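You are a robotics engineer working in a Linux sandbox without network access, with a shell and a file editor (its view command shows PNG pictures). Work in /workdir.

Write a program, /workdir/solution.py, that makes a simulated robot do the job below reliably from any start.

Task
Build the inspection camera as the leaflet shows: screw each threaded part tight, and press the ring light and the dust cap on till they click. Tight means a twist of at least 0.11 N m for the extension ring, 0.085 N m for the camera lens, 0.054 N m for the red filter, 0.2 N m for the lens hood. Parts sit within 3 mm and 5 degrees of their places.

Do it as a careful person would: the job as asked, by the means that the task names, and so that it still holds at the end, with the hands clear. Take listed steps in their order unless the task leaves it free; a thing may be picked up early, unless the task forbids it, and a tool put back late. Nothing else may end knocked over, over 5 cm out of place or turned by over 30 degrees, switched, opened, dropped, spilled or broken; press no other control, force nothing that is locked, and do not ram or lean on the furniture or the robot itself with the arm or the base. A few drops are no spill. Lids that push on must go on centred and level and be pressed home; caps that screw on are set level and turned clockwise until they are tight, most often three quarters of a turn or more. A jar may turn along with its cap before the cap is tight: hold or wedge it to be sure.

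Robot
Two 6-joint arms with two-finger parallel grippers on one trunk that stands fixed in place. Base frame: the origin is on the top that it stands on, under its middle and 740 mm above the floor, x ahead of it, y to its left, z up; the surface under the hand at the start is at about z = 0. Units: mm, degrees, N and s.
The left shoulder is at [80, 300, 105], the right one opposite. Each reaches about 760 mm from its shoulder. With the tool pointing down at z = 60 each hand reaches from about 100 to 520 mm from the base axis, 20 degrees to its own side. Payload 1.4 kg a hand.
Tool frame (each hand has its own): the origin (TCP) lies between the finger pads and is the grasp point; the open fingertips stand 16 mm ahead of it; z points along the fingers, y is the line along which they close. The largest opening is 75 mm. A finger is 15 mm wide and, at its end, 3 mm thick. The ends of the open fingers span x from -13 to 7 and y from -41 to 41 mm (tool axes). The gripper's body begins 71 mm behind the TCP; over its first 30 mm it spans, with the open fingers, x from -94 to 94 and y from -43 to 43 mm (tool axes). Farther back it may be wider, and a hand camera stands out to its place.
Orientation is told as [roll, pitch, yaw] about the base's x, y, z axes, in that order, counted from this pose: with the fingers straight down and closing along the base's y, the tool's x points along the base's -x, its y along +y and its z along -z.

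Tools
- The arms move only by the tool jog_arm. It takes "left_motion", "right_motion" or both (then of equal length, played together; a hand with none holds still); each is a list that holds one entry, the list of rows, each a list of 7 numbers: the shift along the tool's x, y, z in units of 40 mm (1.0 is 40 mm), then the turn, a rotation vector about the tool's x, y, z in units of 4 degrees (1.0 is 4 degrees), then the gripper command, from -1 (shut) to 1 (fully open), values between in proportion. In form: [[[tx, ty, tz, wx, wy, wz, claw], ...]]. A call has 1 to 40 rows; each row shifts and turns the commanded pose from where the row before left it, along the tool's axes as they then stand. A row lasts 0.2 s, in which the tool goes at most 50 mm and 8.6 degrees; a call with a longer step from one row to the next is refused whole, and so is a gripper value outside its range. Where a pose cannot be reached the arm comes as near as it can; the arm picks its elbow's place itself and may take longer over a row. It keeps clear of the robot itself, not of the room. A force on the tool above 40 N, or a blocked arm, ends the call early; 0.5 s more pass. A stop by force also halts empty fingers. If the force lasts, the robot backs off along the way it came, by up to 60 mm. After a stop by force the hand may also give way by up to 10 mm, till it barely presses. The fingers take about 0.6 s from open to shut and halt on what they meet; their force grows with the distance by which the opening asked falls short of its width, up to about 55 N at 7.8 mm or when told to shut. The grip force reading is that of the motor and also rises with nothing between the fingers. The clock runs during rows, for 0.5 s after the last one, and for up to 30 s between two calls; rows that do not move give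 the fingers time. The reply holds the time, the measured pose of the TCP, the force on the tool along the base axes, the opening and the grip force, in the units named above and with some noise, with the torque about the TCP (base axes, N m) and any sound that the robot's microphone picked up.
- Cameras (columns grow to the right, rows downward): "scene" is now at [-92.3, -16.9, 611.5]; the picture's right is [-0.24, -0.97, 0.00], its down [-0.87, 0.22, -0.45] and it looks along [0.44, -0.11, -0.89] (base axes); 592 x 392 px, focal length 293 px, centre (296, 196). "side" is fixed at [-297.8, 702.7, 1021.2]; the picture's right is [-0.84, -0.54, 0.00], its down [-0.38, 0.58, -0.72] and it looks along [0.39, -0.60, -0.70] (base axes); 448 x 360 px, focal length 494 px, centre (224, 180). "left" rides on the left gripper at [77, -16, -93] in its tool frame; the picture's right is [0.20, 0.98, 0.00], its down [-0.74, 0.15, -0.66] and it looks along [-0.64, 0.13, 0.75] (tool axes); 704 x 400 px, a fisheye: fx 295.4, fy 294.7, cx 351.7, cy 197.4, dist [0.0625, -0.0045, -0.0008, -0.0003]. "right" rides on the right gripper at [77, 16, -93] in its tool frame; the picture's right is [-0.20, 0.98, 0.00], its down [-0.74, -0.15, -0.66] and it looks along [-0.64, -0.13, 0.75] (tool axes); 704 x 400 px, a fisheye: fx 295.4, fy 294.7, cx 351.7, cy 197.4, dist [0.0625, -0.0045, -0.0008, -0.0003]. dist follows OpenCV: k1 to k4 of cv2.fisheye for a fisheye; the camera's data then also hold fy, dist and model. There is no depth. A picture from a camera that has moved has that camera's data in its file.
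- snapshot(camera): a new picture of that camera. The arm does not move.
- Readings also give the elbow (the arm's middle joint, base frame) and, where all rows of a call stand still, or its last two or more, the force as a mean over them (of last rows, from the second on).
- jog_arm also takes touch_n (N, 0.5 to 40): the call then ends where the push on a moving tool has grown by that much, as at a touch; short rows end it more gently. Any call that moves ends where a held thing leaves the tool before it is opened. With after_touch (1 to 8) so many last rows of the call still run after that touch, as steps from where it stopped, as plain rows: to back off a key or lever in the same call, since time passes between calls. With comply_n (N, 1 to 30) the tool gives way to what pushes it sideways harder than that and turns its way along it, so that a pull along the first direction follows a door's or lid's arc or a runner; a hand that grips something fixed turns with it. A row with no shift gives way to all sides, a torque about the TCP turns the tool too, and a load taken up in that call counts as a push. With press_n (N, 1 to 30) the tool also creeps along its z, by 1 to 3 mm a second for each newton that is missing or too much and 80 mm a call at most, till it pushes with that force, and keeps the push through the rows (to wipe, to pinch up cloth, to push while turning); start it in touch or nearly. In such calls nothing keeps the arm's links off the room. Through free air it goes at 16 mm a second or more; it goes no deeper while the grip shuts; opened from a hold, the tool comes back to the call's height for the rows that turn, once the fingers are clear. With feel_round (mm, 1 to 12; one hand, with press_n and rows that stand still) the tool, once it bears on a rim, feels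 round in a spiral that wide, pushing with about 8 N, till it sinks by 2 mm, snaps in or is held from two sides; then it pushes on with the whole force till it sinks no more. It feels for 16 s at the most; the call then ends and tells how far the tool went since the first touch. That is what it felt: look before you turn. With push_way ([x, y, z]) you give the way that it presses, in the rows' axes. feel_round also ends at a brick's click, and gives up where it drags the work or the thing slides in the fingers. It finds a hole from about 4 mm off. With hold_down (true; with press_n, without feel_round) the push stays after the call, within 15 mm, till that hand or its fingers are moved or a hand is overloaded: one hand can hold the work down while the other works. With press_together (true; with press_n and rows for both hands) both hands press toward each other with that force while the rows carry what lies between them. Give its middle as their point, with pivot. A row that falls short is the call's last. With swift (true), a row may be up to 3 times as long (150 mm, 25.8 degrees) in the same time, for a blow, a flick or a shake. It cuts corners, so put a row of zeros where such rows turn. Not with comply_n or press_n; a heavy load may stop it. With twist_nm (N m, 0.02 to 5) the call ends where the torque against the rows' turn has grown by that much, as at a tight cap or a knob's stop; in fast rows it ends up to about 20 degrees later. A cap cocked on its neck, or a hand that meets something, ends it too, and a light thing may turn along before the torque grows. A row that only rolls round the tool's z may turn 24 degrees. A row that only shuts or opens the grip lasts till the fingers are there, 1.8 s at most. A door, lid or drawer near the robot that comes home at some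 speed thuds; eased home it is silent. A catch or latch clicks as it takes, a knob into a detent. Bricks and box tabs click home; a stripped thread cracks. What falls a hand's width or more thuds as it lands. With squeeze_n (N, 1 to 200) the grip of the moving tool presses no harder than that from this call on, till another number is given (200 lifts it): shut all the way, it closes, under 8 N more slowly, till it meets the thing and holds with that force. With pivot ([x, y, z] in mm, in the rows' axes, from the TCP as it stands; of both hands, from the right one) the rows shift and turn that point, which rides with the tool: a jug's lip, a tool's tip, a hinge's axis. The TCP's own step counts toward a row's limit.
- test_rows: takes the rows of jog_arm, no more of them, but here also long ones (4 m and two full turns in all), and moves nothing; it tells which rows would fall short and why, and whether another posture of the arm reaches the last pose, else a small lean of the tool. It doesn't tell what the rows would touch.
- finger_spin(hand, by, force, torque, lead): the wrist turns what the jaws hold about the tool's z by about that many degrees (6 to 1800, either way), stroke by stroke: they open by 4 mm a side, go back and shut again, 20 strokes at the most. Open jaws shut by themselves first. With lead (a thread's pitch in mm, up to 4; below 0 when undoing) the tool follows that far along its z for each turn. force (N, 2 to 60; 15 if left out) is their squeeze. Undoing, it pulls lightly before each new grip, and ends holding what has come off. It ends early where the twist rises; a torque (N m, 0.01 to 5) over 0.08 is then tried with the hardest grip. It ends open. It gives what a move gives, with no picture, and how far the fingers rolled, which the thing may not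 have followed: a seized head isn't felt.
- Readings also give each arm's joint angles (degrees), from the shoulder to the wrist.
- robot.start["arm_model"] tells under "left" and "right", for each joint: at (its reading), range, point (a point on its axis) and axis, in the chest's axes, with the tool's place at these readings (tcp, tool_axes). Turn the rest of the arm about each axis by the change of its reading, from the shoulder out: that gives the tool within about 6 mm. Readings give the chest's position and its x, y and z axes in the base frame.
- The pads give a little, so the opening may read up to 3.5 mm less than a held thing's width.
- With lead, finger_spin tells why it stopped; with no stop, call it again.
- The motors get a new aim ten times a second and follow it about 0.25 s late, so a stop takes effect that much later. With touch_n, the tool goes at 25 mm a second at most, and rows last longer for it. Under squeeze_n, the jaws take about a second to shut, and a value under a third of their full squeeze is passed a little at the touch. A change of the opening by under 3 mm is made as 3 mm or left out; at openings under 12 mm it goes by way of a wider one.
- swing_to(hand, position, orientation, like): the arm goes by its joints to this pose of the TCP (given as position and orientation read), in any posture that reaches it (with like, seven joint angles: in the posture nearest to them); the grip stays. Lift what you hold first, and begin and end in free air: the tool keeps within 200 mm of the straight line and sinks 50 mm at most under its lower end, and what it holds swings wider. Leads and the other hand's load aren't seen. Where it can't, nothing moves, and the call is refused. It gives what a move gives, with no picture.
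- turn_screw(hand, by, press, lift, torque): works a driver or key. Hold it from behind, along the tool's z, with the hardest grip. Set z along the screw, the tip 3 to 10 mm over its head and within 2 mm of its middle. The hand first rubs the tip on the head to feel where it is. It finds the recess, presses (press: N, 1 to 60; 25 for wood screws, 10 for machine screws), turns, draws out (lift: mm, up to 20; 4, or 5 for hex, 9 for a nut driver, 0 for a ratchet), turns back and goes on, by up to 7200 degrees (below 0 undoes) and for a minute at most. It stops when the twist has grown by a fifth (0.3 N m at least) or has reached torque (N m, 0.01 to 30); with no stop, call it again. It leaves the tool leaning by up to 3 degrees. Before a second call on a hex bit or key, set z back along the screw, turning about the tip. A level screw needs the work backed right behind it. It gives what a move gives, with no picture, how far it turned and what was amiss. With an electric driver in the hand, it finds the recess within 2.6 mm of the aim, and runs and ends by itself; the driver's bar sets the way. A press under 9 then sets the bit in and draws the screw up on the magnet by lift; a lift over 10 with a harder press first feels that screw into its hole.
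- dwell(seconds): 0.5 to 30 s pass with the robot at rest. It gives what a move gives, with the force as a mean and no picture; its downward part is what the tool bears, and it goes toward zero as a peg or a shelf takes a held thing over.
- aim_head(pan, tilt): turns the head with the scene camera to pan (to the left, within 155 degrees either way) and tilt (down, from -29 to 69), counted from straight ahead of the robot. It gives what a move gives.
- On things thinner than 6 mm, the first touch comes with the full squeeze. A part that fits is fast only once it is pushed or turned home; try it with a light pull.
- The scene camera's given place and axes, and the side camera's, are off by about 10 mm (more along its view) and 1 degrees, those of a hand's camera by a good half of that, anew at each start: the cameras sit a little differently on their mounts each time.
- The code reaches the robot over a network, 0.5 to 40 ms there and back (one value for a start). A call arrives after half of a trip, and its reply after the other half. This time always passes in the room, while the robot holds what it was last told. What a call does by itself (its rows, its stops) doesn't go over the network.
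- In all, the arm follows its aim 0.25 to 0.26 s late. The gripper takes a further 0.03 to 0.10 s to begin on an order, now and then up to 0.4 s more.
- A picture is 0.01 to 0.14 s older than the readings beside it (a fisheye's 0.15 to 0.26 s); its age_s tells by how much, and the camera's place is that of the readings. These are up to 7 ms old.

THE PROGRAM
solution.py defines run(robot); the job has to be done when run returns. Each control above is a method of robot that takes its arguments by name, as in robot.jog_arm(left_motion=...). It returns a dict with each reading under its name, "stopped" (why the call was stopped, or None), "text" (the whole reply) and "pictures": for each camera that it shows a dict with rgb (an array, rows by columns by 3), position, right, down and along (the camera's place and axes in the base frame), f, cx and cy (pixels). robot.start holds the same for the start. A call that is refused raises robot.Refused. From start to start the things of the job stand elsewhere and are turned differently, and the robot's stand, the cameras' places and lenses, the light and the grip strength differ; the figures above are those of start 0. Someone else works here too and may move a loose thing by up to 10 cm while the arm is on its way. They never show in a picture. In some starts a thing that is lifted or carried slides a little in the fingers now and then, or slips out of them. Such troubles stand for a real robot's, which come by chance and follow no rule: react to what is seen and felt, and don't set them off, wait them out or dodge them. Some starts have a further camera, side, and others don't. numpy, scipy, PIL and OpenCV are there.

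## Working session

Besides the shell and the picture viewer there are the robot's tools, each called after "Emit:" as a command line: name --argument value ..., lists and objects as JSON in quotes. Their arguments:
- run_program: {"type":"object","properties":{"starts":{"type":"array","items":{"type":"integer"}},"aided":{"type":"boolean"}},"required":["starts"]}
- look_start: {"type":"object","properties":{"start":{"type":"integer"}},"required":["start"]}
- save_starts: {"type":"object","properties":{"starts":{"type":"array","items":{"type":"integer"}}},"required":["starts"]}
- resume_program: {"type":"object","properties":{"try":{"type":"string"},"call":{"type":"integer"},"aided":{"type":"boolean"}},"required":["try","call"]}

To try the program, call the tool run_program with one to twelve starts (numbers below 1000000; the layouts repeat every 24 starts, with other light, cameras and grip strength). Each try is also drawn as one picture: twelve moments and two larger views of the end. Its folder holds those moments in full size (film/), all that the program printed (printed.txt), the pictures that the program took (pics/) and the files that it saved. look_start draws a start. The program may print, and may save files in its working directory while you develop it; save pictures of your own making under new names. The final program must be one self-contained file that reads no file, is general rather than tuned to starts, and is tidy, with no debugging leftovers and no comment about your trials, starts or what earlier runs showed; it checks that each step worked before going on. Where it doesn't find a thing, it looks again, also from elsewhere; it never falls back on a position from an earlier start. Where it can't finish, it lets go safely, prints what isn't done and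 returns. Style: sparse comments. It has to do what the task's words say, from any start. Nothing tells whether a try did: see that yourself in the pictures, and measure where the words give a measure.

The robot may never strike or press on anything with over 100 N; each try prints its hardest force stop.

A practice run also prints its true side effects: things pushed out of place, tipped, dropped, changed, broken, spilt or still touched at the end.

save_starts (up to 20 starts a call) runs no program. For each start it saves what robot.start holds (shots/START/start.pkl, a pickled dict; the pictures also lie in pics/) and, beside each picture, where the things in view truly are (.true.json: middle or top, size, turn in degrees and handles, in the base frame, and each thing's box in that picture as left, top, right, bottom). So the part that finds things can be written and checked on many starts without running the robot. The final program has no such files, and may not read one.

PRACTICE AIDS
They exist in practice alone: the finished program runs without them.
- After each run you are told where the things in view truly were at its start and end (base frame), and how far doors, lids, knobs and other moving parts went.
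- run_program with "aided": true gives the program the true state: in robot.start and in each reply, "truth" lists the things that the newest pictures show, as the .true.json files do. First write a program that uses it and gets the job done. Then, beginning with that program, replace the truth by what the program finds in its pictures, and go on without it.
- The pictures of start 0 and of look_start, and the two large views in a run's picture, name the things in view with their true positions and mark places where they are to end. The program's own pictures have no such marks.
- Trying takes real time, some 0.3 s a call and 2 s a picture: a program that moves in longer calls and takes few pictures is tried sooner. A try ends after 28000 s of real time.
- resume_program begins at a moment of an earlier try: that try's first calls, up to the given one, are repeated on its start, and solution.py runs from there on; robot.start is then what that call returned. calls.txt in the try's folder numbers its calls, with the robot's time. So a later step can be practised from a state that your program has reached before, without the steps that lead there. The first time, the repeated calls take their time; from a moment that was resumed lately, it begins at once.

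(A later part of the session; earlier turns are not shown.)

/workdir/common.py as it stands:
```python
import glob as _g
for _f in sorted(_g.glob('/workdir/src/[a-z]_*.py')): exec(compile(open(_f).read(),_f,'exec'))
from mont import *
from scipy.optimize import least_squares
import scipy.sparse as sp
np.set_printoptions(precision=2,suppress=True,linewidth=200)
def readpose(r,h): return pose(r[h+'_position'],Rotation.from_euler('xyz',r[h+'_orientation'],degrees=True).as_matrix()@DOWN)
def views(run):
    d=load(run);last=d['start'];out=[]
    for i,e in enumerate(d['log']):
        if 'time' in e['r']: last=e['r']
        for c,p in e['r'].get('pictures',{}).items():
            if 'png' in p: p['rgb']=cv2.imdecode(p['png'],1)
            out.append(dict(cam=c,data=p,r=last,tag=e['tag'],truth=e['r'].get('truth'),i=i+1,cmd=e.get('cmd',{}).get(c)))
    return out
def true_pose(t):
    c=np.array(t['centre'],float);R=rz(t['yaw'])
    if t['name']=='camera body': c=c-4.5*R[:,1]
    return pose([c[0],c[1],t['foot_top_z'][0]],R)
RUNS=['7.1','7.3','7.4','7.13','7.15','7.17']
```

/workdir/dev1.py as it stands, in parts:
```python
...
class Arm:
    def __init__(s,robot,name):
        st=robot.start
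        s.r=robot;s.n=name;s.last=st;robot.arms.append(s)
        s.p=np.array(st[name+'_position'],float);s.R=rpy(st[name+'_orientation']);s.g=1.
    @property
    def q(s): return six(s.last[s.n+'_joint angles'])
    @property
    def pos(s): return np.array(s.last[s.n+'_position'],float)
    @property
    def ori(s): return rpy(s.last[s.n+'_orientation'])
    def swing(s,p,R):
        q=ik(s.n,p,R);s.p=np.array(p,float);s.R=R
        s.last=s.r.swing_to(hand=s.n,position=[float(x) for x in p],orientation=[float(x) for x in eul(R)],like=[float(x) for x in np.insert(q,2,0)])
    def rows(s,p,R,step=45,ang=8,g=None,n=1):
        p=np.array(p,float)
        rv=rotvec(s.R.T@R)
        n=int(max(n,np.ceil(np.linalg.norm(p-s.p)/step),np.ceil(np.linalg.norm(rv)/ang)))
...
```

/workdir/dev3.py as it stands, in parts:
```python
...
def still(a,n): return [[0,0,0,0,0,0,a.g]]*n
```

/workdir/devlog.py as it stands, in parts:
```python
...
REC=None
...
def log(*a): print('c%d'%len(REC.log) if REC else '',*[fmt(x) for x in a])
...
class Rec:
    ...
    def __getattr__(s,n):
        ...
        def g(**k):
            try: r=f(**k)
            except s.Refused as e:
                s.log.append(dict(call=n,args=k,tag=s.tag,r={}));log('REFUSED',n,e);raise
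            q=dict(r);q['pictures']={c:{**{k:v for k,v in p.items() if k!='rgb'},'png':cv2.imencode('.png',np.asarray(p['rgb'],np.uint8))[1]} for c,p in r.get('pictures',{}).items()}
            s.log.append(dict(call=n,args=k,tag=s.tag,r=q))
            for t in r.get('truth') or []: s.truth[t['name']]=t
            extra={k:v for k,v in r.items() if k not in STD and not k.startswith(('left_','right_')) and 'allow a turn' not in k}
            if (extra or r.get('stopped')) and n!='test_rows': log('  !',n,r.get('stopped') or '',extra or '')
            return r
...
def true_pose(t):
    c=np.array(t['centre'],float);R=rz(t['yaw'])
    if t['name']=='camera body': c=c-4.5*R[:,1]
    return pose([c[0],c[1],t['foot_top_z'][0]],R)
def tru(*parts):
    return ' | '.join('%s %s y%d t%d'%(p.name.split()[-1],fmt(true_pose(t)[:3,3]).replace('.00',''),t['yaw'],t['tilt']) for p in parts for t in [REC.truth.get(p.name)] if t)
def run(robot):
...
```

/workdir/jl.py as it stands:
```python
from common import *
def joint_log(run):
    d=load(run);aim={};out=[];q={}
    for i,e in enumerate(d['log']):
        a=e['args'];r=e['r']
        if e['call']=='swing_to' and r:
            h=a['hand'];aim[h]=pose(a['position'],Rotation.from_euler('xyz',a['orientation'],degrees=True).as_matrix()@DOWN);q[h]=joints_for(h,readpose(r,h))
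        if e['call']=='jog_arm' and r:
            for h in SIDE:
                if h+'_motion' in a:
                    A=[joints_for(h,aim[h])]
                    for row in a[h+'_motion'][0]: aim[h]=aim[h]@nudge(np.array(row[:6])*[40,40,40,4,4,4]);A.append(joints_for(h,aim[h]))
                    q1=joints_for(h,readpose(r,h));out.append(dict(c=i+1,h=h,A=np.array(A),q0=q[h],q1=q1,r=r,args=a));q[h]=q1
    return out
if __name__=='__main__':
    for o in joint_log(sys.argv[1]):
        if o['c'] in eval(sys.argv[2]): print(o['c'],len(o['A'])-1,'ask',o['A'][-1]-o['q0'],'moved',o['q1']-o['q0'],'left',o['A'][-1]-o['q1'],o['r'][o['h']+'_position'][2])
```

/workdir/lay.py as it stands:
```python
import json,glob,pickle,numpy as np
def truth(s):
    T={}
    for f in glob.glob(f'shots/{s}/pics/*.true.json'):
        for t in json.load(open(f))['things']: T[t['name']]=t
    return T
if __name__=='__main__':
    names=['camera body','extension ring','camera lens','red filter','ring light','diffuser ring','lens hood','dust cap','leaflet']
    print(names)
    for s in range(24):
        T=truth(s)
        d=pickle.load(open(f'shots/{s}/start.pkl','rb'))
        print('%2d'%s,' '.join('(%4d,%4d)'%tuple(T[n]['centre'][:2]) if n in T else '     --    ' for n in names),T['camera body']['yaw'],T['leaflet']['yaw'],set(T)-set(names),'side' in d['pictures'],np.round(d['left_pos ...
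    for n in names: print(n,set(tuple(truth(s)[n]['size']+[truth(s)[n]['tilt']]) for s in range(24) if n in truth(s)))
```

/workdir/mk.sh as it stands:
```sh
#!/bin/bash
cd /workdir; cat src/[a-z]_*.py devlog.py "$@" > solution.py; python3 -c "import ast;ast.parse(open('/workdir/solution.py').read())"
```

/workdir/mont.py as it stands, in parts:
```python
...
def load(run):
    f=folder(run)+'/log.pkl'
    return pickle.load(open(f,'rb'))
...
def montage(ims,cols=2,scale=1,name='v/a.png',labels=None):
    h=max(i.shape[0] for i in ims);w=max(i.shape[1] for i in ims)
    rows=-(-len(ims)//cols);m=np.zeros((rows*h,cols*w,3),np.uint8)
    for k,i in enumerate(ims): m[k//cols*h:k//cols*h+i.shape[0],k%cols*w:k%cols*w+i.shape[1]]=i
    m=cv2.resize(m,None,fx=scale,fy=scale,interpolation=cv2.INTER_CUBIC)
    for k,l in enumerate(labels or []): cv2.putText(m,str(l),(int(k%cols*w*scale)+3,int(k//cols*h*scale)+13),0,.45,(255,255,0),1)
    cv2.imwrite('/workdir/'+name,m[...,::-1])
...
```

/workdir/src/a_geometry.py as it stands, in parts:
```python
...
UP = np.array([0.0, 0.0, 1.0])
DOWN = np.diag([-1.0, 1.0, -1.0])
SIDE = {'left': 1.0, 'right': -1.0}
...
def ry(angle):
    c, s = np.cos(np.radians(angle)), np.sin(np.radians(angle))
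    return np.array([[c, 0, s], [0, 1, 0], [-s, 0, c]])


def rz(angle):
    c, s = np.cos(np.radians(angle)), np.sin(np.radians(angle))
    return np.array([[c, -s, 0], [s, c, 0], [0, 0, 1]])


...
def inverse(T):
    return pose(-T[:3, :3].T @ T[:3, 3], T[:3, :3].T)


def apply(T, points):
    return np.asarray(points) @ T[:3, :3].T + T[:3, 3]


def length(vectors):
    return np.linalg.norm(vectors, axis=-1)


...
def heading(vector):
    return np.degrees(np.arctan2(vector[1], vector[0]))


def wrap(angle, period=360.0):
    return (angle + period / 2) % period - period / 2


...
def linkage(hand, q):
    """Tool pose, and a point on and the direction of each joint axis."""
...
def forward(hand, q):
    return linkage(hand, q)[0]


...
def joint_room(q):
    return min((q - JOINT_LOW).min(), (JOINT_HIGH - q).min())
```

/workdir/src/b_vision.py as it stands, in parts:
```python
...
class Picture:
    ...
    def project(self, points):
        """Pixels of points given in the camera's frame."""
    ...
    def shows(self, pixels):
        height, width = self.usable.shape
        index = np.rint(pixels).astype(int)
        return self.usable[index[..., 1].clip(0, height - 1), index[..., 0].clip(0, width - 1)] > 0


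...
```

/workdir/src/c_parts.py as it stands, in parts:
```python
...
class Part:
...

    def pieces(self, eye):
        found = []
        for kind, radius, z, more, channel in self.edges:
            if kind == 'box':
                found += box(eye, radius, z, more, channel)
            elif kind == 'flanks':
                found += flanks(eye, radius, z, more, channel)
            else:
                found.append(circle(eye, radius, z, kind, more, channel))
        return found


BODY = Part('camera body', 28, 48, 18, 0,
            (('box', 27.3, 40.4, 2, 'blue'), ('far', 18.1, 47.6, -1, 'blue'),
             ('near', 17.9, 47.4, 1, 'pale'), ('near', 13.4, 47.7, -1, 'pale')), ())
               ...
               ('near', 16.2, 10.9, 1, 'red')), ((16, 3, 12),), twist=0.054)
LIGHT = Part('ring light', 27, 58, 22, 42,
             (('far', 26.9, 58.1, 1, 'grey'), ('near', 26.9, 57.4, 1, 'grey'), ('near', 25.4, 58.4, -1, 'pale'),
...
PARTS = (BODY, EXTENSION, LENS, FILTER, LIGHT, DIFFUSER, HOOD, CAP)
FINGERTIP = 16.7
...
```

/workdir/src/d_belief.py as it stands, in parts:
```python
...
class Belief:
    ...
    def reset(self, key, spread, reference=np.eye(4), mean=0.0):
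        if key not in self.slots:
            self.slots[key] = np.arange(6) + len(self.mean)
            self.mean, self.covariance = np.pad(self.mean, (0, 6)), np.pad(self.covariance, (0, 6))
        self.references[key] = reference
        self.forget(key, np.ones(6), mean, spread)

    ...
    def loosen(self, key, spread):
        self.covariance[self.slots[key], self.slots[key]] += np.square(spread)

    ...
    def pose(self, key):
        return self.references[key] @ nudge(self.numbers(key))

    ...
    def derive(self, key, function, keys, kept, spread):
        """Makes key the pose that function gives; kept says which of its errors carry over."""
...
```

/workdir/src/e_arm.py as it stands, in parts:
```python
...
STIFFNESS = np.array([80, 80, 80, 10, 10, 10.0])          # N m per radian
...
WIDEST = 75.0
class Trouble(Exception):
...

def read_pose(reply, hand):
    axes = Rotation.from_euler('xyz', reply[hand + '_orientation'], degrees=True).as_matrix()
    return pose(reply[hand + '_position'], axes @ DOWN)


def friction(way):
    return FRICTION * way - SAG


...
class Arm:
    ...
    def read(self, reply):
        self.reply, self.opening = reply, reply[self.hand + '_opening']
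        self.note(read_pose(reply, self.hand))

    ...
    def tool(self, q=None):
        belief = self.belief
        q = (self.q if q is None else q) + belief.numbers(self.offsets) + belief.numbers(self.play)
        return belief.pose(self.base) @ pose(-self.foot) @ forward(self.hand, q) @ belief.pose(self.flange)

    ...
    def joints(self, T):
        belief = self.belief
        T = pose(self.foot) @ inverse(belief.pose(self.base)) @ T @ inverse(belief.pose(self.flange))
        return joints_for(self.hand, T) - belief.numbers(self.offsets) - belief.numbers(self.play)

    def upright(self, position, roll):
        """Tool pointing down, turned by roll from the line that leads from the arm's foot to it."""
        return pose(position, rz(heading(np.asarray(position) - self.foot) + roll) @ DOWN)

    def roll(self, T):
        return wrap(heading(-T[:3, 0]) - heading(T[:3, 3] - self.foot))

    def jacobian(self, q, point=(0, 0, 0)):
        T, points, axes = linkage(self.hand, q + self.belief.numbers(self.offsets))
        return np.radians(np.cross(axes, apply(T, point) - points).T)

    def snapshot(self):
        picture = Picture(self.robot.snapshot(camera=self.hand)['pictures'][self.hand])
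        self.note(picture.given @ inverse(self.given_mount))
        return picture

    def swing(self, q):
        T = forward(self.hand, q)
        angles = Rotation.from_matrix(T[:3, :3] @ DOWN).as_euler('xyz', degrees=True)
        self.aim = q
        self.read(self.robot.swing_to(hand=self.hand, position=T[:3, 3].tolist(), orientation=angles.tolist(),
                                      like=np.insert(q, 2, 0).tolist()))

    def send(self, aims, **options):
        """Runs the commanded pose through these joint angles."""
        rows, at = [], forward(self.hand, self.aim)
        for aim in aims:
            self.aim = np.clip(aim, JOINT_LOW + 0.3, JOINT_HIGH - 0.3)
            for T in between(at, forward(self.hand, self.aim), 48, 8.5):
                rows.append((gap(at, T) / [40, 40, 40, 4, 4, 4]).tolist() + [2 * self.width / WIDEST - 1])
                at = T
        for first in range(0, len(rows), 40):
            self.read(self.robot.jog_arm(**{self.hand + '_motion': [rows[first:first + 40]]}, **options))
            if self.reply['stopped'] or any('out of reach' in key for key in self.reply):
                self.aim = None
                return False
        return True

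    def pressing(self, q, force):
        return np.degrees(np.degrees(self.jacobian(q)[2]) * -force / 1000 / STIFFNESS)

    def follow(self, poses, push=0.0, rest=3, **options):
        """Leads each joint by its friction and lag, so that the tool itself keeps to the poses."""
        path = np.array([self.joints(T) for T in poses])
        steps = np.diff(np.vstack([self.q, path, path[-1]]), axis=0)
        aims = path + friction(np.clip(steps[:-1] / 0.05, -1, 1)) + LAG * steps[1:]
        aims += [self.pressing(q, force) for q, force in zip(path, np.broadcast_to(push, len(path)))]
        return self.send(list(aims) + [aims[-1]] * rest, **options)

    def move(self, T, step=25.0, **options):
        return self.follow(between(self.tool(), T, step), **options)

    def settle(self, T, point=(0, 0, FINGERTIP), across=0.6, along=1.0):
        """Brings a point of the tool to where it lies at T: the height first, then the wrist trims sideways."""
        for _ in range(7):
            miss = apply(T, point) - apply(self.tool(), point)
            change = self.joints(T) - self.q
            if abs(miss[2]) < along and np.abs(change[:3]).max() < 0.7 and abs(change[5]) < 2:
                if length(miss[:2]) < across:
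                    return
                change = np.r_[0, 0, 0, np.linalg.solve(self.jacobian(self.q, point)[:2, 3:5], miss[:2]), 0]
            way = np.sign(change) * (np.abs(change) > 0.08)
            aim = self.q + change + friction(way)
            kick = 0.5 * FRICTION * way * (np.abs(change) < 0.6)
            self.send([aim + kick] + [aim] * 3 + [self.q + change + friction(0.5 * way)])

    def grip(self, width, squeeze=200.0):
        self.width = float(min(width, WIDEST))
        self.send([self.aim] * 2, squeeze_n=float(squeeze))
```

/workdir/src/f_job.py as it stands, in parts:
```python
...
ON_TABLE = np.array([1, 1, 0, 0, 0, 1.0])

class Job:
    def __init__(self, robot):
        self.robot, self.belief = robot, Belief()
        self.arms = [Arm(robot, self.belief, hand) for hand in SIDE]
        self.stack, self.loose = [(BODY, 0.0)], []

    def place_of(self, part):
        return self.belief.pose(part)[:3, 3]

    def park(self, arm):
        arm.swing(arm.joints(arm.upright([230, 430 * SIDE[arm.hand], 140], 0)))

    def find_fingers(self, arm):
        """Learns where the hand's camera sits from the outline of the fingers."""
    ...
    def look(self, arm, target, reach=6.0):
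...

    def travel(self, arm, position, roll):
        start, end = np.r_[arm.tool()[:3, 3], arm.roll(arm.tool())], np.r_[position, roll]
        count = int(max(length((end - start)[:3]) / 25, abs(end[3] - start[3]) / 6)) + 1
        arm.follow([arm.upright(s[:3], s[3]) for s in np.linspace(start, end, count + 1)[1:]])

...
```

```bash
cd /workdir && python3 - <<'EOF'
s=open('src/e_arm.py').read()
s=s.replace('''            if self.reply['stopped'] or any('out of reach' in key for key in self.reply):
                self.aim = None
                return False
        return True
''','''            stopped = self.reply['stopped']
            if stopped:
                self.aim = self.q
            elif any('out of reach' in key for key in self.reply):
                self.swing(self.q)
                raise Trouble('a pose was out of reach')
            if self.holding and self.opening < self.holding.width - 5:
                raise Dropped(self)
            if stopped:
                return False
        return True
''')
s=s.replace('''def read_pose(''','''class Dropped(Trouble):
    def __init__(self, arm):
        self.part, arm.holding = arm.holding, None
        super().__init__(f'the {self.part.name} slipped out of the fingers')


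def read_pose(''')
s=s.replace('''    def pressing(self, q, force):
        return np.degrees(np.degrees(self.jacobian(q)[2]) * -force / 1000 / STIFFNESS)
''','''    def pressing(self, q, force, twist=0.0):
        """How far the aim must lie beyond q for a downward force and a clockwise twist."""
        axes = linkage(self.hand, q)[2]
        return -np.degrees((np.degrees(self.jacobian(q)[2]) * force / 1000 + axes[:, 2] * twist) / STIFFNESS)
''')
s=s.replace('''    def upright(self, position, roll):
        """Tool pointing down, turned by roll from the line that leads from the arm's foot to it."""
        return pose(position, rz(heading(np.asarray(position) - self.foot) + roll) @ DOWN)

    def roll(self, T):
        return wrap(heading(-T[:3, 0]) - heading(T[:3, 3] - self.foot))
''','''    def upright(self, position, roll):
        """Tool pointing down, turned by roll from the line that leads from the arm's foot to it."""
        return pose(position, rz(heading(np.asarray(position) - self.foot) + roll) @ DOWN)

    def roll(self, T=None):
        T = self.tool() if T is None else T
        return wrap(heading(-T[:3, 0]) - heading(T[:3, 3] - self.foot))
''')
s=s.replace('''    def settle(''','''    def turn(self, centre, angle, step, **options):
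        """Turns the tool clockwise about the plumb line through centre."""
        T, count = pose(-centre) @ self.tool(), int(abs(angle) / step) + 1
        return self.follow([pose(centre, rz(-angle * k / count)) @ T for k in range(count + 1)], **options)

    def settle(''')
open('src/e_arm.py','w').write(s)
s=open('src/c_parts.py').read()
s=s.replace('''    def pieces(self''','''    @property
    def width(self):
        return 2 * (self.solids[-1][0] if self.solids else self.radius)

    def pieces(self''')
s=s.replace("'ring light', 27, 58, 22,","'ring light', 27, 58, 14,")
open('src/c_parts.py','w').write(s)
s=open('src/f_job.py').read()
s=s[:s.index("    def travel(")]
s=s.replace("class Job:","class Bench:\n    \"\"\"What is known of the arms and the parts, kept up to date from pictures.\"\"\"\n").replace(" the job\n"," seeing\n")
s=s.replace("self.stack, self.loose = [(BODY, 0.0)], []","self.stack, self.loose, self.leaflet = [(BODY, 0.0)], [], None")
open('src/f_bench.py','w').write(s)
import os;os.remove('src/f_job.py')
EOF
cat > src/g_paths.py <<'EOF'

# ---------------------------------------------------------------- keeping clear

def hand_points(opening):
    points = [(x, y, z) for x in np.linspace(-94, 94, 9) for y in (-43, 0, 43) for z in (-68, -105)]
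    for z, back, thickness in ((FINGERTIP, -4, 3), (3, -16, 5), (-11, -31, 8), (-26, -49, 14), (-41, -66, 20),
                               (-60, -88, 30)):
        for share in np.linspace(0, 1, 2 + int(-back / 16)):
            points += [(7 + share * (back - 7), side * (opening / 2 + (1 - share) * thickness), z) for side in (-1, 1)]
        points += [(7, side * opening / 2, z) for side in (-1, 1)]
    return np.array(points)


def load_points(part):
    radius = 40 if part is BODY else part.radius
    rim = np.array([rz(angle)[:, 0] * radius for angle in range(0, 360, 30)] + [0 * UP])
    return np.vstack([hand_points(part.width), rim + (part.grip + FINGERTIP) * UP])


class Space:
    """The free room for one hand, given as points in its tool frame."""

    def __init__(self, bench, arm, points, without=()):
        self.arm, self.points, self.leaflet = arm, points, inverse(bench.leaflet)
        posts = [(0, 0, 50, 55), (0, 0, 36, 105)]
        posts += [(*other.foot[:2], 45, 150) if other is arm else (*other.foot[:2], 60, 450) for other in bench.arms]
        for part, height in bench.stack + [(part, None) for part in bench.loose]:
            base = part if height is None else BODY
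            if base not in without and base is not arm.holding:
                posts.append((*bench.place_of(base)[:2], 40 if part is BODY else part.radius, (height or 0) + part.height))
        self.posts = np.array(posts, float)

    def clearance(self, T):
        """Distance from the hand at T to the nearest thing; negative also where the arm can't take T."""
        room = joint_room(self.arm.joints(T)) - 2.5
        if room < 0:
            return room - 100
        points = apply(T, self.points)
        posts = np.maximum(length(points[:, None, :2] - self.posts[:, :2]) - self.posts[:, 2],
                           points[:, 2:] - self.posts[:, 3])
        pole = np.hypot(points[:, 0] + 0.22 * (points[:, 2] - 50), points[:, 1]) - 24
        x, y, z = apply(self.leaflet, points).T
        leaflet = np.maximum(0.45 * z - 0.89 * x - 4, np.abs(y) - 225)
        return min(posts.min(), pole.min(), leaflet.min())

    def least(self, place, heights, rolls):
        return min(self.clearance(self.arm.upright([*place[:2], z], roll)) for z in heights for roll in rolls)

    def leg(self, start, end):
        """Poses between two (x, y, z, roll), on a curve round the arm's foot."""
        a, b = (np.r_[length(s[:2] - self.arm.foot[:2]), heading(s[:2] - self.arm.foot[:2]), s[2:]] for s in (start, end))
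        turn = max(abs(b[3] - a[3]), abs(b[3] - a[3] + b[1] - a[1]))
        count = int(max(length(end[:3] - start[:3]) / 20, abs(b[1] - a[1]) / 5, turn / 7)) + 1
        for radius, bearing, z, roll in np.linspace(a, b, count + 1)[1:]:
            yield self.arm.upright(self.arm.foot + rz(bearing) @ [radius, 0, z], roll)

    def route(self, position, roll):
        """The shortest clear way there among those that rise, cross by at most one stop, and sink."""
        start, end = np.r_[self.arm.tool()[:3, 3], np.clip(self.arm.roll(), -110, 110)], np.r_[position, roll]
        lowest = max(start[2], end[2])
        levels = [lowest] + [z for z in (95, 120, 145, 165) if z > lowest + 8]
        stops = [(x, y, r) for x in range(140, 381, 60) for y in range(-420, 421, 60) for r in (start[3], roll)]
        ways = [[start, end]]
        for z in levels:
            for rise, sink in ((z, z), (z, end[2]), (start[2], z), (start[2], end[2])):
                first, last = np.r_[start[:2], rise, start[3]], np.r_[end[:2], sink, roll]
                ways += [[start, first, last, end]]
                ways += [[start, first, np.r_[x, y, z, r], last, end] for x, y, r in stops]
        ways.sort(key=lambda way: length(np.diff(way, axis=0)).sum())
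        ends = min(self.clearance(self.arm.upright(s[:3], s[3])) for s in (start, end))
        for needed in (np.clip(ends - 1, 4, 14), 3):
            known = {}

            def clear(a, b):
                key = (*a, *b)
                if key not in known:
                    known[key] = all(self.clearance(T) > needed for T in self.leg(a, b))
                return known[key]

            for way in ways:
                legs = [(a, b) for a, b in zip(way, way[1:]) if length(a - b) > 0.5] or [(start, end)]
                if all(clear(a, b) for a, b in legs):
                    return [T for a, b in legs for T in self.leg(a, b)]
        raise Trouble('there is no clear way')

EOF
cat > src/h_job.py <<'EOF'

# ---------------------------------------------------------------- the job

STROKE = 108.0


def jaw_gap(part):
    return min(WIDEST, part.width + 24)


class Job(Bench):
    def __init__(self, robot):
        super().__init__(robot)
        self.active, self.surveyed = None, []

    def top(self):
        return max(height + part.height for part, height in self.stack)

    def travel(self, arm, position, roll):
        if self.active not in (None, arm):
            self.retire()
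        self.active = arm
        points = load_points(arm.holding) if arm.holding else hand_points(max(arm.width, arm.opening))
        if not arm.follow(Space(self, arm, points).route(position, roll)):
            raise Trouble('the arm was stopped on its way')

    def retire(self):
        arm = self.active
        if arm:
            self.travel(arm, [230, 430 * SIDE[arm.hand], 140], 0)
            self.park(arm)
        self.active = None

    def best_roll(self, arm, part, T, opening, liked=STROKE):
        """The roll at which the hand has most room round a part standing at T, or None."""
        space, place = Space(self, arm, hand_points(opening), [part]), T[:3, 3]
        rolls = np.arange(-STROKE, STROKE + 1, 12)
        if part is BODY:
            rolls = wrap(heading(T[:3, 1]) - heading(place - arm.foot) + np.array([0, 180]))
        heights = part.grip + FINGERTIP + np.array([0, 25, max(50, part.height + 10)])
        scores = [(min(room, 16) - abs(roll - liked) / 100, roll) for roll in rolls
                  for room in [space.least(place, heights, [roll])] if room > 3]
        return max(scores)[1] if scores else None

    def hover_height(self, arm, place, roll, wanted):
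        return next((z for z in np.arange(wanted, 50, -4.0)
                     if joint_room(arm.joints(arm.upright([*place[:2], z], roll))) > 3.5), 50)

    def survey(self, arm):
        """Looks at one part from three sides, which shows how the arm's readings are off."""
        if arm in self.surveyed:
            return
        self.surveyed.append(arm)
        space, rolls = Space(self, arm, hand_points(WIDEST)), (0, -90, 90)
        part = min([BODY] + self.loose, key=lambda p: abs(length(self.place_of(p) - arm.foot) - 270)
                   - 20 * min(space.least(self.place_of(p), [105], rolls), 20))
        for roll, z in zip(rolls, (125, 100, 100)):
            if space.least(self.place_of(part), [z], [roll]) > 12:
                self.travel(arm, self.place_of(part) + z * UP, roll)
                self.look(arm, part)

    def pick(self, arm, part):
        self.survey(arm)
        for _ in range(5):
            place = self.place_of(part)
            roll = self.best_roll(arm, part, self.belief.pose(part), jaw_gap(part))
            if roll is None:
                raise Trouble(f'the {arm.hand} hand has no room at the {part.name}')
            arm.width, hover = jaw_gap(part), self.hover_height(arm, place, roll, max(90, part.height + 45))
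            self.travel(arm, [*place[:2], hover], roll)
            if self.come_down(arm, part, roll):
                break
            arm.move(arm.upright([*arm.tool()[:2, 3], hover], roll))
            if not self.look(arm, part, 125):
                raise Lost(part)
        else:
            raise Trouble(f'the {part.name} keeps moving')
        arm.grip(0, 200 if part is BODY else 45)
        if abs(arm.opening + 1 - part.width) > 3:
            log('bad grip', arm.opening)
            arm.grip(jaw_gap(part))
            arm.move(arm.upright([*arm.tool()[:2, 3], hover], roll))
            raise Lost(part)

        def in_hand():
            T = inverse(arm.tool()) @ self.belief.pose(part)
            turn = 90 * np.sign(T[1, 0]) if part is BODY else 0
            return pose(T[:3, 3] * [1, 0, 1], ry(np.degrees(-T[0, 2])) @ DOWN @ rz(turn))

        kept = np.array([0, 1, 1, 1, 0, 0] if part is BODY else [1, 0, 1, 0, 1, 0])
        self.belief.derive(part, in_hand, arm.keys + [part], kept, 0.25 + 0.25 * kept)
        arm.holding = part
        log('picked', part.name, arm.hand, roll, arm.opening, self.belief.pose(part)[:3, 3] - (part.grip + FINGERTIP) * UP)
        arm.move(arm.upright([*arm.tool()[:2, 3], min(hover, part.grip + FINGERTIP + 30)], roll), 10)

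    def come_down(self, arm, part, roll):
        """Lowers the open hand round the part, looking on the way; False if the part has left."""
        def in_place():
            return self.look(arm, part) and length((self.place_of(part) - arm.tool()[:3, 3])[:2]) < slack

        def goal(height):
            place, T = self.place_of(part), self.belief.pose(part)
            turn = wrap(heading(T[:3, 1]) - heading(place - arm.foot) - roll, 180) if part is BODY else 0
            return arm.upright(place + (height + FINGERTIP) * UP, roll + turn)

        slack = 25
        if not in_place():
            return False
        arm.move(goal(part.height + 7), 12)
        arm.settle(goal(part.height + 7), across=2, along=3)
        slack = 6
        if not in_place():
            return False
        arm.move(goal(part.grip + 1), 6)
        if not in_place():
            return False
        arm.settle(goal(part.grip), across=1.0)
        return True

    def carrying(self, arm, place, roll):
        """The tool pose that stands the held part upright with its foot at place."""
        held = self.belief.pose(arm.holding)
        return pose(place, rz(heading((arm.upright(place, roll) @ held)[:3, 0]))) @ inverse(held)

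    def foot(self, arm):
        return apply(arm.tool(), self.belief.pose(arm.holding)[:3, 3])

    def set_down(self, arm, place, roll):
        part = arm.holding
        self.travel(arm, [*place[:2], self.hover_height(arm, place, roll, part.grip + FINGERTIP + 30)], roll)
        self.look(arm, part)
        arm.move(self.carrying(arm, np.r_[place[:2], 6], roll), 10)
        arm.move(self.carrying(arm, np.r_[place[:2], -1], roll), 2, push=3 * (part is BODY))
        arm.follow([arm.tool()], push=6)

        def on_table():
            T = arm.tool() @ self.belief.pose(part)
            return pose(T[:3, 3] * [1, 1, 0], rz(heading(T[:3, 0])))

        self.belief.derive(part, on_table, arm.keys + [part], ON_TABLE, [1.5, 1.5, 0.1, 0.05, 0.05, 2 * (part is BODY)])
        self.let_go(arm, part, part.height)
        if not self.look(arm, part):
            raise Lost(part)

    def let_go(self, arm, part, top):
        arm.holding = None
        arm.follow([arm.tool()], rest=1)
        arm.grip(jaw_gap(part))
        place, roll = arm.tool()[:3, 3], arm.roll()
        arm.move(arm.upright([*place[:2], self.hover_height(arm, place, roll, top + FINGERTIP + 16)], roll), 8)

    def present(self, arm, part, roll):
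        """Brings the held part over the camera, its foot centred just above the top."""
        top = self.top()
        for _ in range(4):
            place = self.place_of(BODY)
            wanted = self.carrying(arm, place + (top + 18) * UP, roll)[2, 3]
            self.travel(arm, [*place[:2], self.hover_height(arm, place, roll, wanted)], roll)
            for height in (7, 4, 4):
                if not self.look(arm, BODY) or length(self.place_of(BODY) - place) > 12:
                    break
                goal = self.carrying(arm, self.place_of(BODY) + (top + height) * UP, roll)
                if height > 4:
                    arm.move(goal, 6)
                else:
                    arm.settle(goal, self.belief.pose(part)[:3, 3], along=1.5)
            else:
                return
            if not self.look(arm, BODY, 125):
                raise Lost(BODY)
        raise Trouble('the camera body keeps moving')

    def lower(self, arm, part, depth):
        """Lets the held part down to that height, then stirs it under a light push so that it drops in."""
        roll, centre = arm.roll(), self.place_of(BODY)
        st(self, arm, part, 'over')
        arm.move(self.carrying(arm, centre + (self.top() - 2) * UP, roll), 1.5)
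        st(self, arm, part, 'down')
        T = arm.tool()
        stir = [pose(rz(60 * k)[:, 0] * radius) @ T for k, radius in enumerate([0, 0.7] + [1.3] * 6 + [0.7, 0])]
        arm.follow(stir, push=4)
        st(self, arm, part, 'stirred')
        if depth < self.top() - 5:
            arm.move(self.carrying(arm, centre + depth * UP, roll), 4)
            st(self, arm, part, 'deep')

    def press_home(self, arm, part):
        arm.grip(0)
        for force in (8, 14, 20, 26, 32):
            arm.follow([arm.tool()], push=force)
            st(self, arm, part, 'press %d' % force)

    def screw(self, arm, part):
        arm.grip(0)
        for _ in range(12):
            free = arm.turn(self.place_of(BODY), arm.roll() + STROKE, 6.2, push=9, twist_nm=0.1)
            st(self, arm, part, 'turned')
            if not free and self.tighten(arm, part):
                return
            self.count_on(arm, part, part.seat + 1)
            arm.follow([arm.tool()], rest=1)
            arm.grip(part.width + 16)
            arm.turn(self.place_of(BODY), arm.roll() - STROKE, 8)
            self.belief.loosen(BODY, [1, 1, 0, 0, 0, 3])
            if not self.look(arm, BODY):
                raise Lost(BODY)
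            arm.settle(arm.upright(self.place_of(BODY) + (part.seat + 1 + part.grip + FINGERTIP) * UP, STROKE), across=0.9)
            arm.grip(0)
        raise Trouble(f'the {part.name} does not get tight')

    def tighten(self, arm, part):
        """Holds a steady twist on the part until it turns no further; the push keeps the body still."""
        twist = 1.5 * part.twist + 0.13
        push, rolls = 8 + 42 * twist, []
        for _ in range(45):
            centre = arm.tool()[:3, 3]
            way = np.sign(arm.joints(pose(centre, rz(-1)) @ pose(-centre) @ arm.tool()) - arm.q) * [0, 0, 0, 0, 0, 1]
            arm.send([arm.q + friction(way) + arm.pressing(arm.q, push, twist)] * 4)
            rolls.append(arm.roll())
            st(self, arm, part, '  tight')
            if len(rolls) > 3 and rolls[-4] - rolls[-1] < 0.6:
                return True
        return False

    def count_on(self, arm, part, height):
        arm.holding = None
        if part in self.loose:
            self.loose.remove(part)
        self.stack = [entry for entry in self.stack if entry[0] is not part] + [(part, height)]

    def mount(self, arm, part):
        self.present(arm, part, STROKE)
        self.lower(arm, part, part.seat + 3)
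        if part.twist:
            self.screw(arm, part)
        elif part.clicks:
            self.press_home(arm, part)
        else:
            arm.follow([arm.tool()], push=6)
        st(self, arm, part, 'done')
        self.count_on(arm, part, part.seat)
        self.let_go(arm, part, self.top())
        self.belief.loosen(BODY, [1, 1, 0, 0, 0, 3])
        log('MOUNTED', self.look(arm, BODY), tru(part, BODY))

EOF
cat > devseed.py <<'EOF'
def seed(job,parts=PARTS):
    for p in parts:
        if p.name in REC.truth:
            T=true_pose(REC.truth[p.name])
            job.belief.reset(p,[5,5,.1,.05,.05,5*(p is BODY)],T if p is BODY else pose(T[:3,3]))
            if p is not BODY and p not in job.loose: job.loose.append(p)
    t=REC.truth['leaflet'];job.leaflet=pose([*t['centre'][:2],0],rz(t['yaw']+90))@pose([-96,0,0])
EOF
cat >> devlog.py <<'EOF'
def st(job,arm,part,tag):
    r=arm.reply;h=arm.hand
    foot=(arm.tool()@job.belief.pose(part)) if arm.holding else arm.tool()
    log(tag,'[%.1f %.1f %.1f]'%tuple(foot[:3,3]-job.place_of(BODY)),'r%.1f'%arm.roll(),'F%.0f,%.0f,%.0f'%tuple(r.get(h+'_mean force',r[h+'_ft_force'])),'T',r[h+'_ft_torque'][2],'op%.1f'%arm.opening,'d%.2f'%((arm.aim-arm.q)[5]*SIDE[h]),tru(part,BODY))
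EOF
sed -i "s/fmt(true_pose(t)\[:3,3\]).replace('.00','')/'%.0f,%.0f,%.0f'%tuple(true_pose(t)[:3,3])/; s/log('  !',n,r.get('stopped') or '',extra or '')/log('  !',n,(r.get('stopped') or '')[:110],{k:v for k,v in extra.items() if not k.startswith('stopped')} or '')/" devlog.py
cat > e8.py <<'EOF'
def main(robot):
    job=Job(robot)
    for a in job.arms: job.park(a);job.find_fingers(a)
    robot.aim_head(pan=0,tilt=62);robot.snapshot(camera='scene');seed(job)
    L,R=job.arms
    job.pick(R,BODY);job.set_down(R,np.array([190,-25.]),30)
    for part in PARTS[1:]:
        arm=L if job.place_of(part)[1]>0 else R
        job.pick(arm,part);job.mount(arm,part)
    job.retire()
EOF
./mk.sh devseed.py e8.py
```

```text
(no output)
```

Emit:
run_program --starts '[1]' --aided true

```text
start 1: the program crashed; ended at 101 s after 60 calls; force stops 0; side effects: none; picture: runs/011_start1/film.png
truly, at the start (base frame, mm): camera body middle [252.0, 6.0, 24.0], turned -109.0 degrees; diffuser ring middle [368.0, -150.0, 6.0], turned 34.0 degrees; extension ring middle [173.0, 75.0, 8.0], turned -133.0 degrees; camera lens middle [377.0, -34.0, 19.0], turned 10.0 degrees; red filter middle [260.0, 250.0, 6.0], turned -70.0 degrees; ring light middle [256.0, 96.0, 29.0], turned -53.0 degrees; lens hood middle [256.0, -167.0, 11.0], turned -143.0 degrees; dust cap middle [388.0, 105.0, 10.0], turned -41.0 degrees; leaflet middle [564.0, -11.0, 133.0], turned -88.0 degrees
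truly, at the end (base frame, mm): camera body middle [192.0, -28.0, 24.0], turned -175.0 degrees; diffuser ring middle [368.0, -150.0, 6.0], turned 34.0 degrees; extension ring middle [155.0, 18.0, 8.0], turned -98.0 degrees; camera lens middle [377.0, -34.0, 19.0], turned 10.0 degrees; red filter middle [260.0, 250.0, 6.0], turned -70.0 degrees; ring light middle [256.0, 96.0, 29.0], turned -53.0 degrees; lens hood middle [256.0, -167.0, 11.0], turned -143.0 degrees; dust cap middle [388.0, 105.0, 10.0], turned -41.0 degrees; leaflet middle [564.0, -11.0, 133.0], turned -88.0 degrees
c3 fingers 0.90 [-0.97 3.14 -1.84 -0.04 0.22 0.12]
c5 fingers 0.87 [-1.00 3.30 -1.74 0.05 0.22 0.14]
c8 fingers 0.88 [-2.39 0.53 21.60 -0.16 -0.20 -0.19]
c10 fingers 0.87 [-2.33 0.49 21.56 -0.20 -0.24 -0.19]
c32 picked camera body right 102.41 55.80 [0.44 0.00 -1.34]
c58 picked extension ring left -72.00 30.30 [-0.52 0.00 0.43]
c60   ! jog_arm stopped in row 16 (left hand): the held thing left the tool; the commanded pose is now the measured one 
Traceback (most recent call last):
  File "solution.py", line 1134, in run
    try: main(REC)
         ~~~~^^^^^
  File "solution.py", line 1155, in main
    job.pick(arm,part);job.mount(arm,part)
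                       ~~~~~~~~~^^^^^^^^^^
  File "solution.py", line 1078, in mount
    self.present(arm, part, STROKE)
    ~~~~~~~~~~~~^^^^^^^^^^^^^^^^^^^
  File "solution.py", line 1004, in present
    self.travel(arm, [*place[:2], self.hover_height(arm, place, roll, wanted)], roll)
    ~~~~~~~~~~~^^^^^^^^^^^^^^^^^^^^^^^^^^^^^^^^^^^^^^^^^^^^^^^^^^^^^^^^^^^^^^^^^^^^^^
  File "solution.py", line 870, in travel
    if not arm.follow(Space(self, arm, points).route(position, roll)):
           ~~~~~~~~~~^^^^^^^^^^^^^^^^^^^^^^^^^^^^^^^^^^^^^^^^^^^^^^^^
  File "solution.py", line 643, in follow
    return self.send(list(aims) + [aims[-1]] * rest, **options)
           ~~~~~~~~~^^^^^^^^^^^^^^^^^^^^^^^^^^^^^^^^^^^^^^^^^^^
  File "solution.py", line 627, in send
    raise Dropped(self)
<run_path>.Dropped: the extension ring slipped out of the fingers
```

```bash
cd /workdir && wc -l src/*.py; python3 - <<'EOF'
from jl import *
d=load('11')
for c in(58,59,60):
    r=d['log'][c-1]['r'];print(c,r['time'],r['left_position'],r['left_opening'],r['left_gripper_force'],r['left_ft_force'],[t for t in r['truth'] if t['name']=='extension ring'])
print(r['text'][-420:])
o=joint_log('11')[-1];print(np.array([forward('left',a)[:3,3] for a in o['A']])[::3].round())
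EOF
```

```text
  123 src/a_geometry.py
  185 src/b_vision.py
  109 src/c_parts.py
   90 src/d_belief.py
  163 src/e_arm.py
   91 src/f_bench.py
   85 src/g_paths.py
  245 src/h_job.py
 1091 total
58 95.4 [164.1, 61.1, 21.1] 30.3 41.8 [0.6, 0.5, 0.5] [{'name': 'extension ring', 'centre': [173.0, 75.0, 8.0], 'size': [31.0, 31.0, 16.0], 'yaw': -133.0, 'tilt': 0, 'foot_top_z': [0.0, 16.0]}]
59 97.2 [164.4, 62.5, 49.5] 30.3 42.4 [-0.4, -1.4, -1.8] [{'name': 'extension ring', 'centre': [173.0, 75.0, 36.0], 'size': [31.0, 31.0, 16.0], 'yaw': -133.0, 'tilt': 0, 'foot_top_z': [28.0, 44.0]}]
60 101.2 [175.6, 17.8, 87.4] 0.0 45.7 [-0.4, 2.2, -1.1] [{'name': 'extension ring', 'centre': [155.0, 18.0, 8.0], 'size': [31.0, 31.0, 16.0], 'yaw': -98.0, 'tilt': 0, 'foot_top_z': [0.0, 16.0]}]
.6
right_gripper_force: 0.0
right_joint angles: [-37.7, -6.2, 0.0, 106.5, 76.7, 93.0, 0.5]
right_elbow: [53.0, -295.0, 367.9]
left joints allow a turn about the tool's z of: [140.0, -100.0]
chest position: [0.1, 0.0, 105.1]
chest axes: [[1.0, 0.0, 0.0], [0.0, 1.0, 0.0], [0.0, 0.0, 1.0]]
head pan, tilt: [-0.1, 61.9]
stopped in row 16 (left hand): the held thing left the tool; the commanded pose is now the measured one
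[[163.  59.  60.]
 [165.  61.  92.]
 [167.  53.  87.]
 [169.  41.  87.]
 [172.  30.  87.]
 [174.  18.  88.]
 [177.   6.  89.]
 [180.  -7.  92.]
 [182. -18.  95.]
 [181. -31.  96.]
 [180. -35.  97.]]
```

```bash
cd /workdir && cat > t_col.py <<'EOF'
from common import *
from lay import truth
GRID=np.stack(np.meshgrid(np.arange(-80,560,2.),np.arange(-560,560,2.),0.,indexing='ij'),-1)[:,:,0]
def plan(p,cam,z):
    uv=p.project(apply(inverse(cam),GRID+z*UP)).astype(np.float32)
    return cv2.remap(p.rgb,uv,None,cv2.INTER_LINEAR),p.shows(uv)
rows=[]
for s in range(0,24):
    d=pickle.load(open(f'shots/{s}/start.pkl','rb'));p=Picture(d['pictures']['scene']);T=truth(s)
    im,ok=plan(p,p.given,0);mid=ok&(abs(GRID[...,0]-230)<150)&(abs(GRID[...,1])<220);mat=np.median(im[mid],0)
    print(s,mat,(mat/mat[1]).round(2),end=' | ')
    col=[]
    for part in PARTS:
        im,ok=plan(p,p.given,part.height/2);c=true_pose(T[part.name])[:3,3];i,j=int((c[0]+80)/2),int((c[1]+560)/2)
        col.append(np.clip(im[i-28:i+28,j-28:j+28]*np.array([85,130,128])/mat,0,255).astype(np.uint8))
    rows.append(np.vstack(col))
montage(rows,12,2)
EOF
export OMP_NUM_THREADS=1; python3 t_col.py
```

```text
0 [102.16 143.38 140.5 ] [0.71 1.   0.98] | 1 [112.99 151.61 145.32] [0.75 1.   0.96] | 2 [ 88.02 121.27 115.33] [0.73 1.   0.95] | 3 [ 71.55 102.21  99.34] [0.7  1.   0.97] | 4 [ 82.9  115.2  114.83] [0.72 1.   1.  ] | 5 [ 89.7  125.72 122.69] [0.71 1.   0.98] | 6 [100.38 133.31 127.41] [0.75 1.   0.96] | 7 [ 85.83 114.45 110.79] [0.75 1.   0.97] | 8 [ 80.   114.03 110.77] [0.7  1.   0.97] | 9 [ 91.06 122.02 115.62] [0.75 1.   0.95] | 10 [ 84.05 114.12 109.18] [0.74 1.   0.96] | 11 [ 96.94 129.12 121.63] [0.75 1.   0.94] | 12 [ 85.54 118.5  115.6 ] [0.72 1.   0.98] | 13 [ 87.34 121.19 117.65] [0.72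 1.   0.97] | 14 [ 97.79 132.38 123.56] [0.74 1.   0.93] | 15 [ 92.18 121.63 116.49] [0.76 1.   0.96] | 16 [ 87.63 123.58 117.44] [0.71 1.   0.95] | 17 [ 83.8  112.53 106.58] [0.74 1.   0.95] | 18 [ 89.73 121.48 118.66] [0.74 1.   0.98] | 19 [ 82.81 121.09 123.45] [0.68 1.   1.02] | 20 [ 88.43 118.14 111.45] [0.75 1.   0.94] | 21 [ 82.32 114.18 112.49] [0.72 1.   0.99] | 22 [ 91.11 131.69 132.01] [0.69 1.   1.  ] | 23 [ 95.68 131.94 128.91] [0.73 1.   0.98] | 
```

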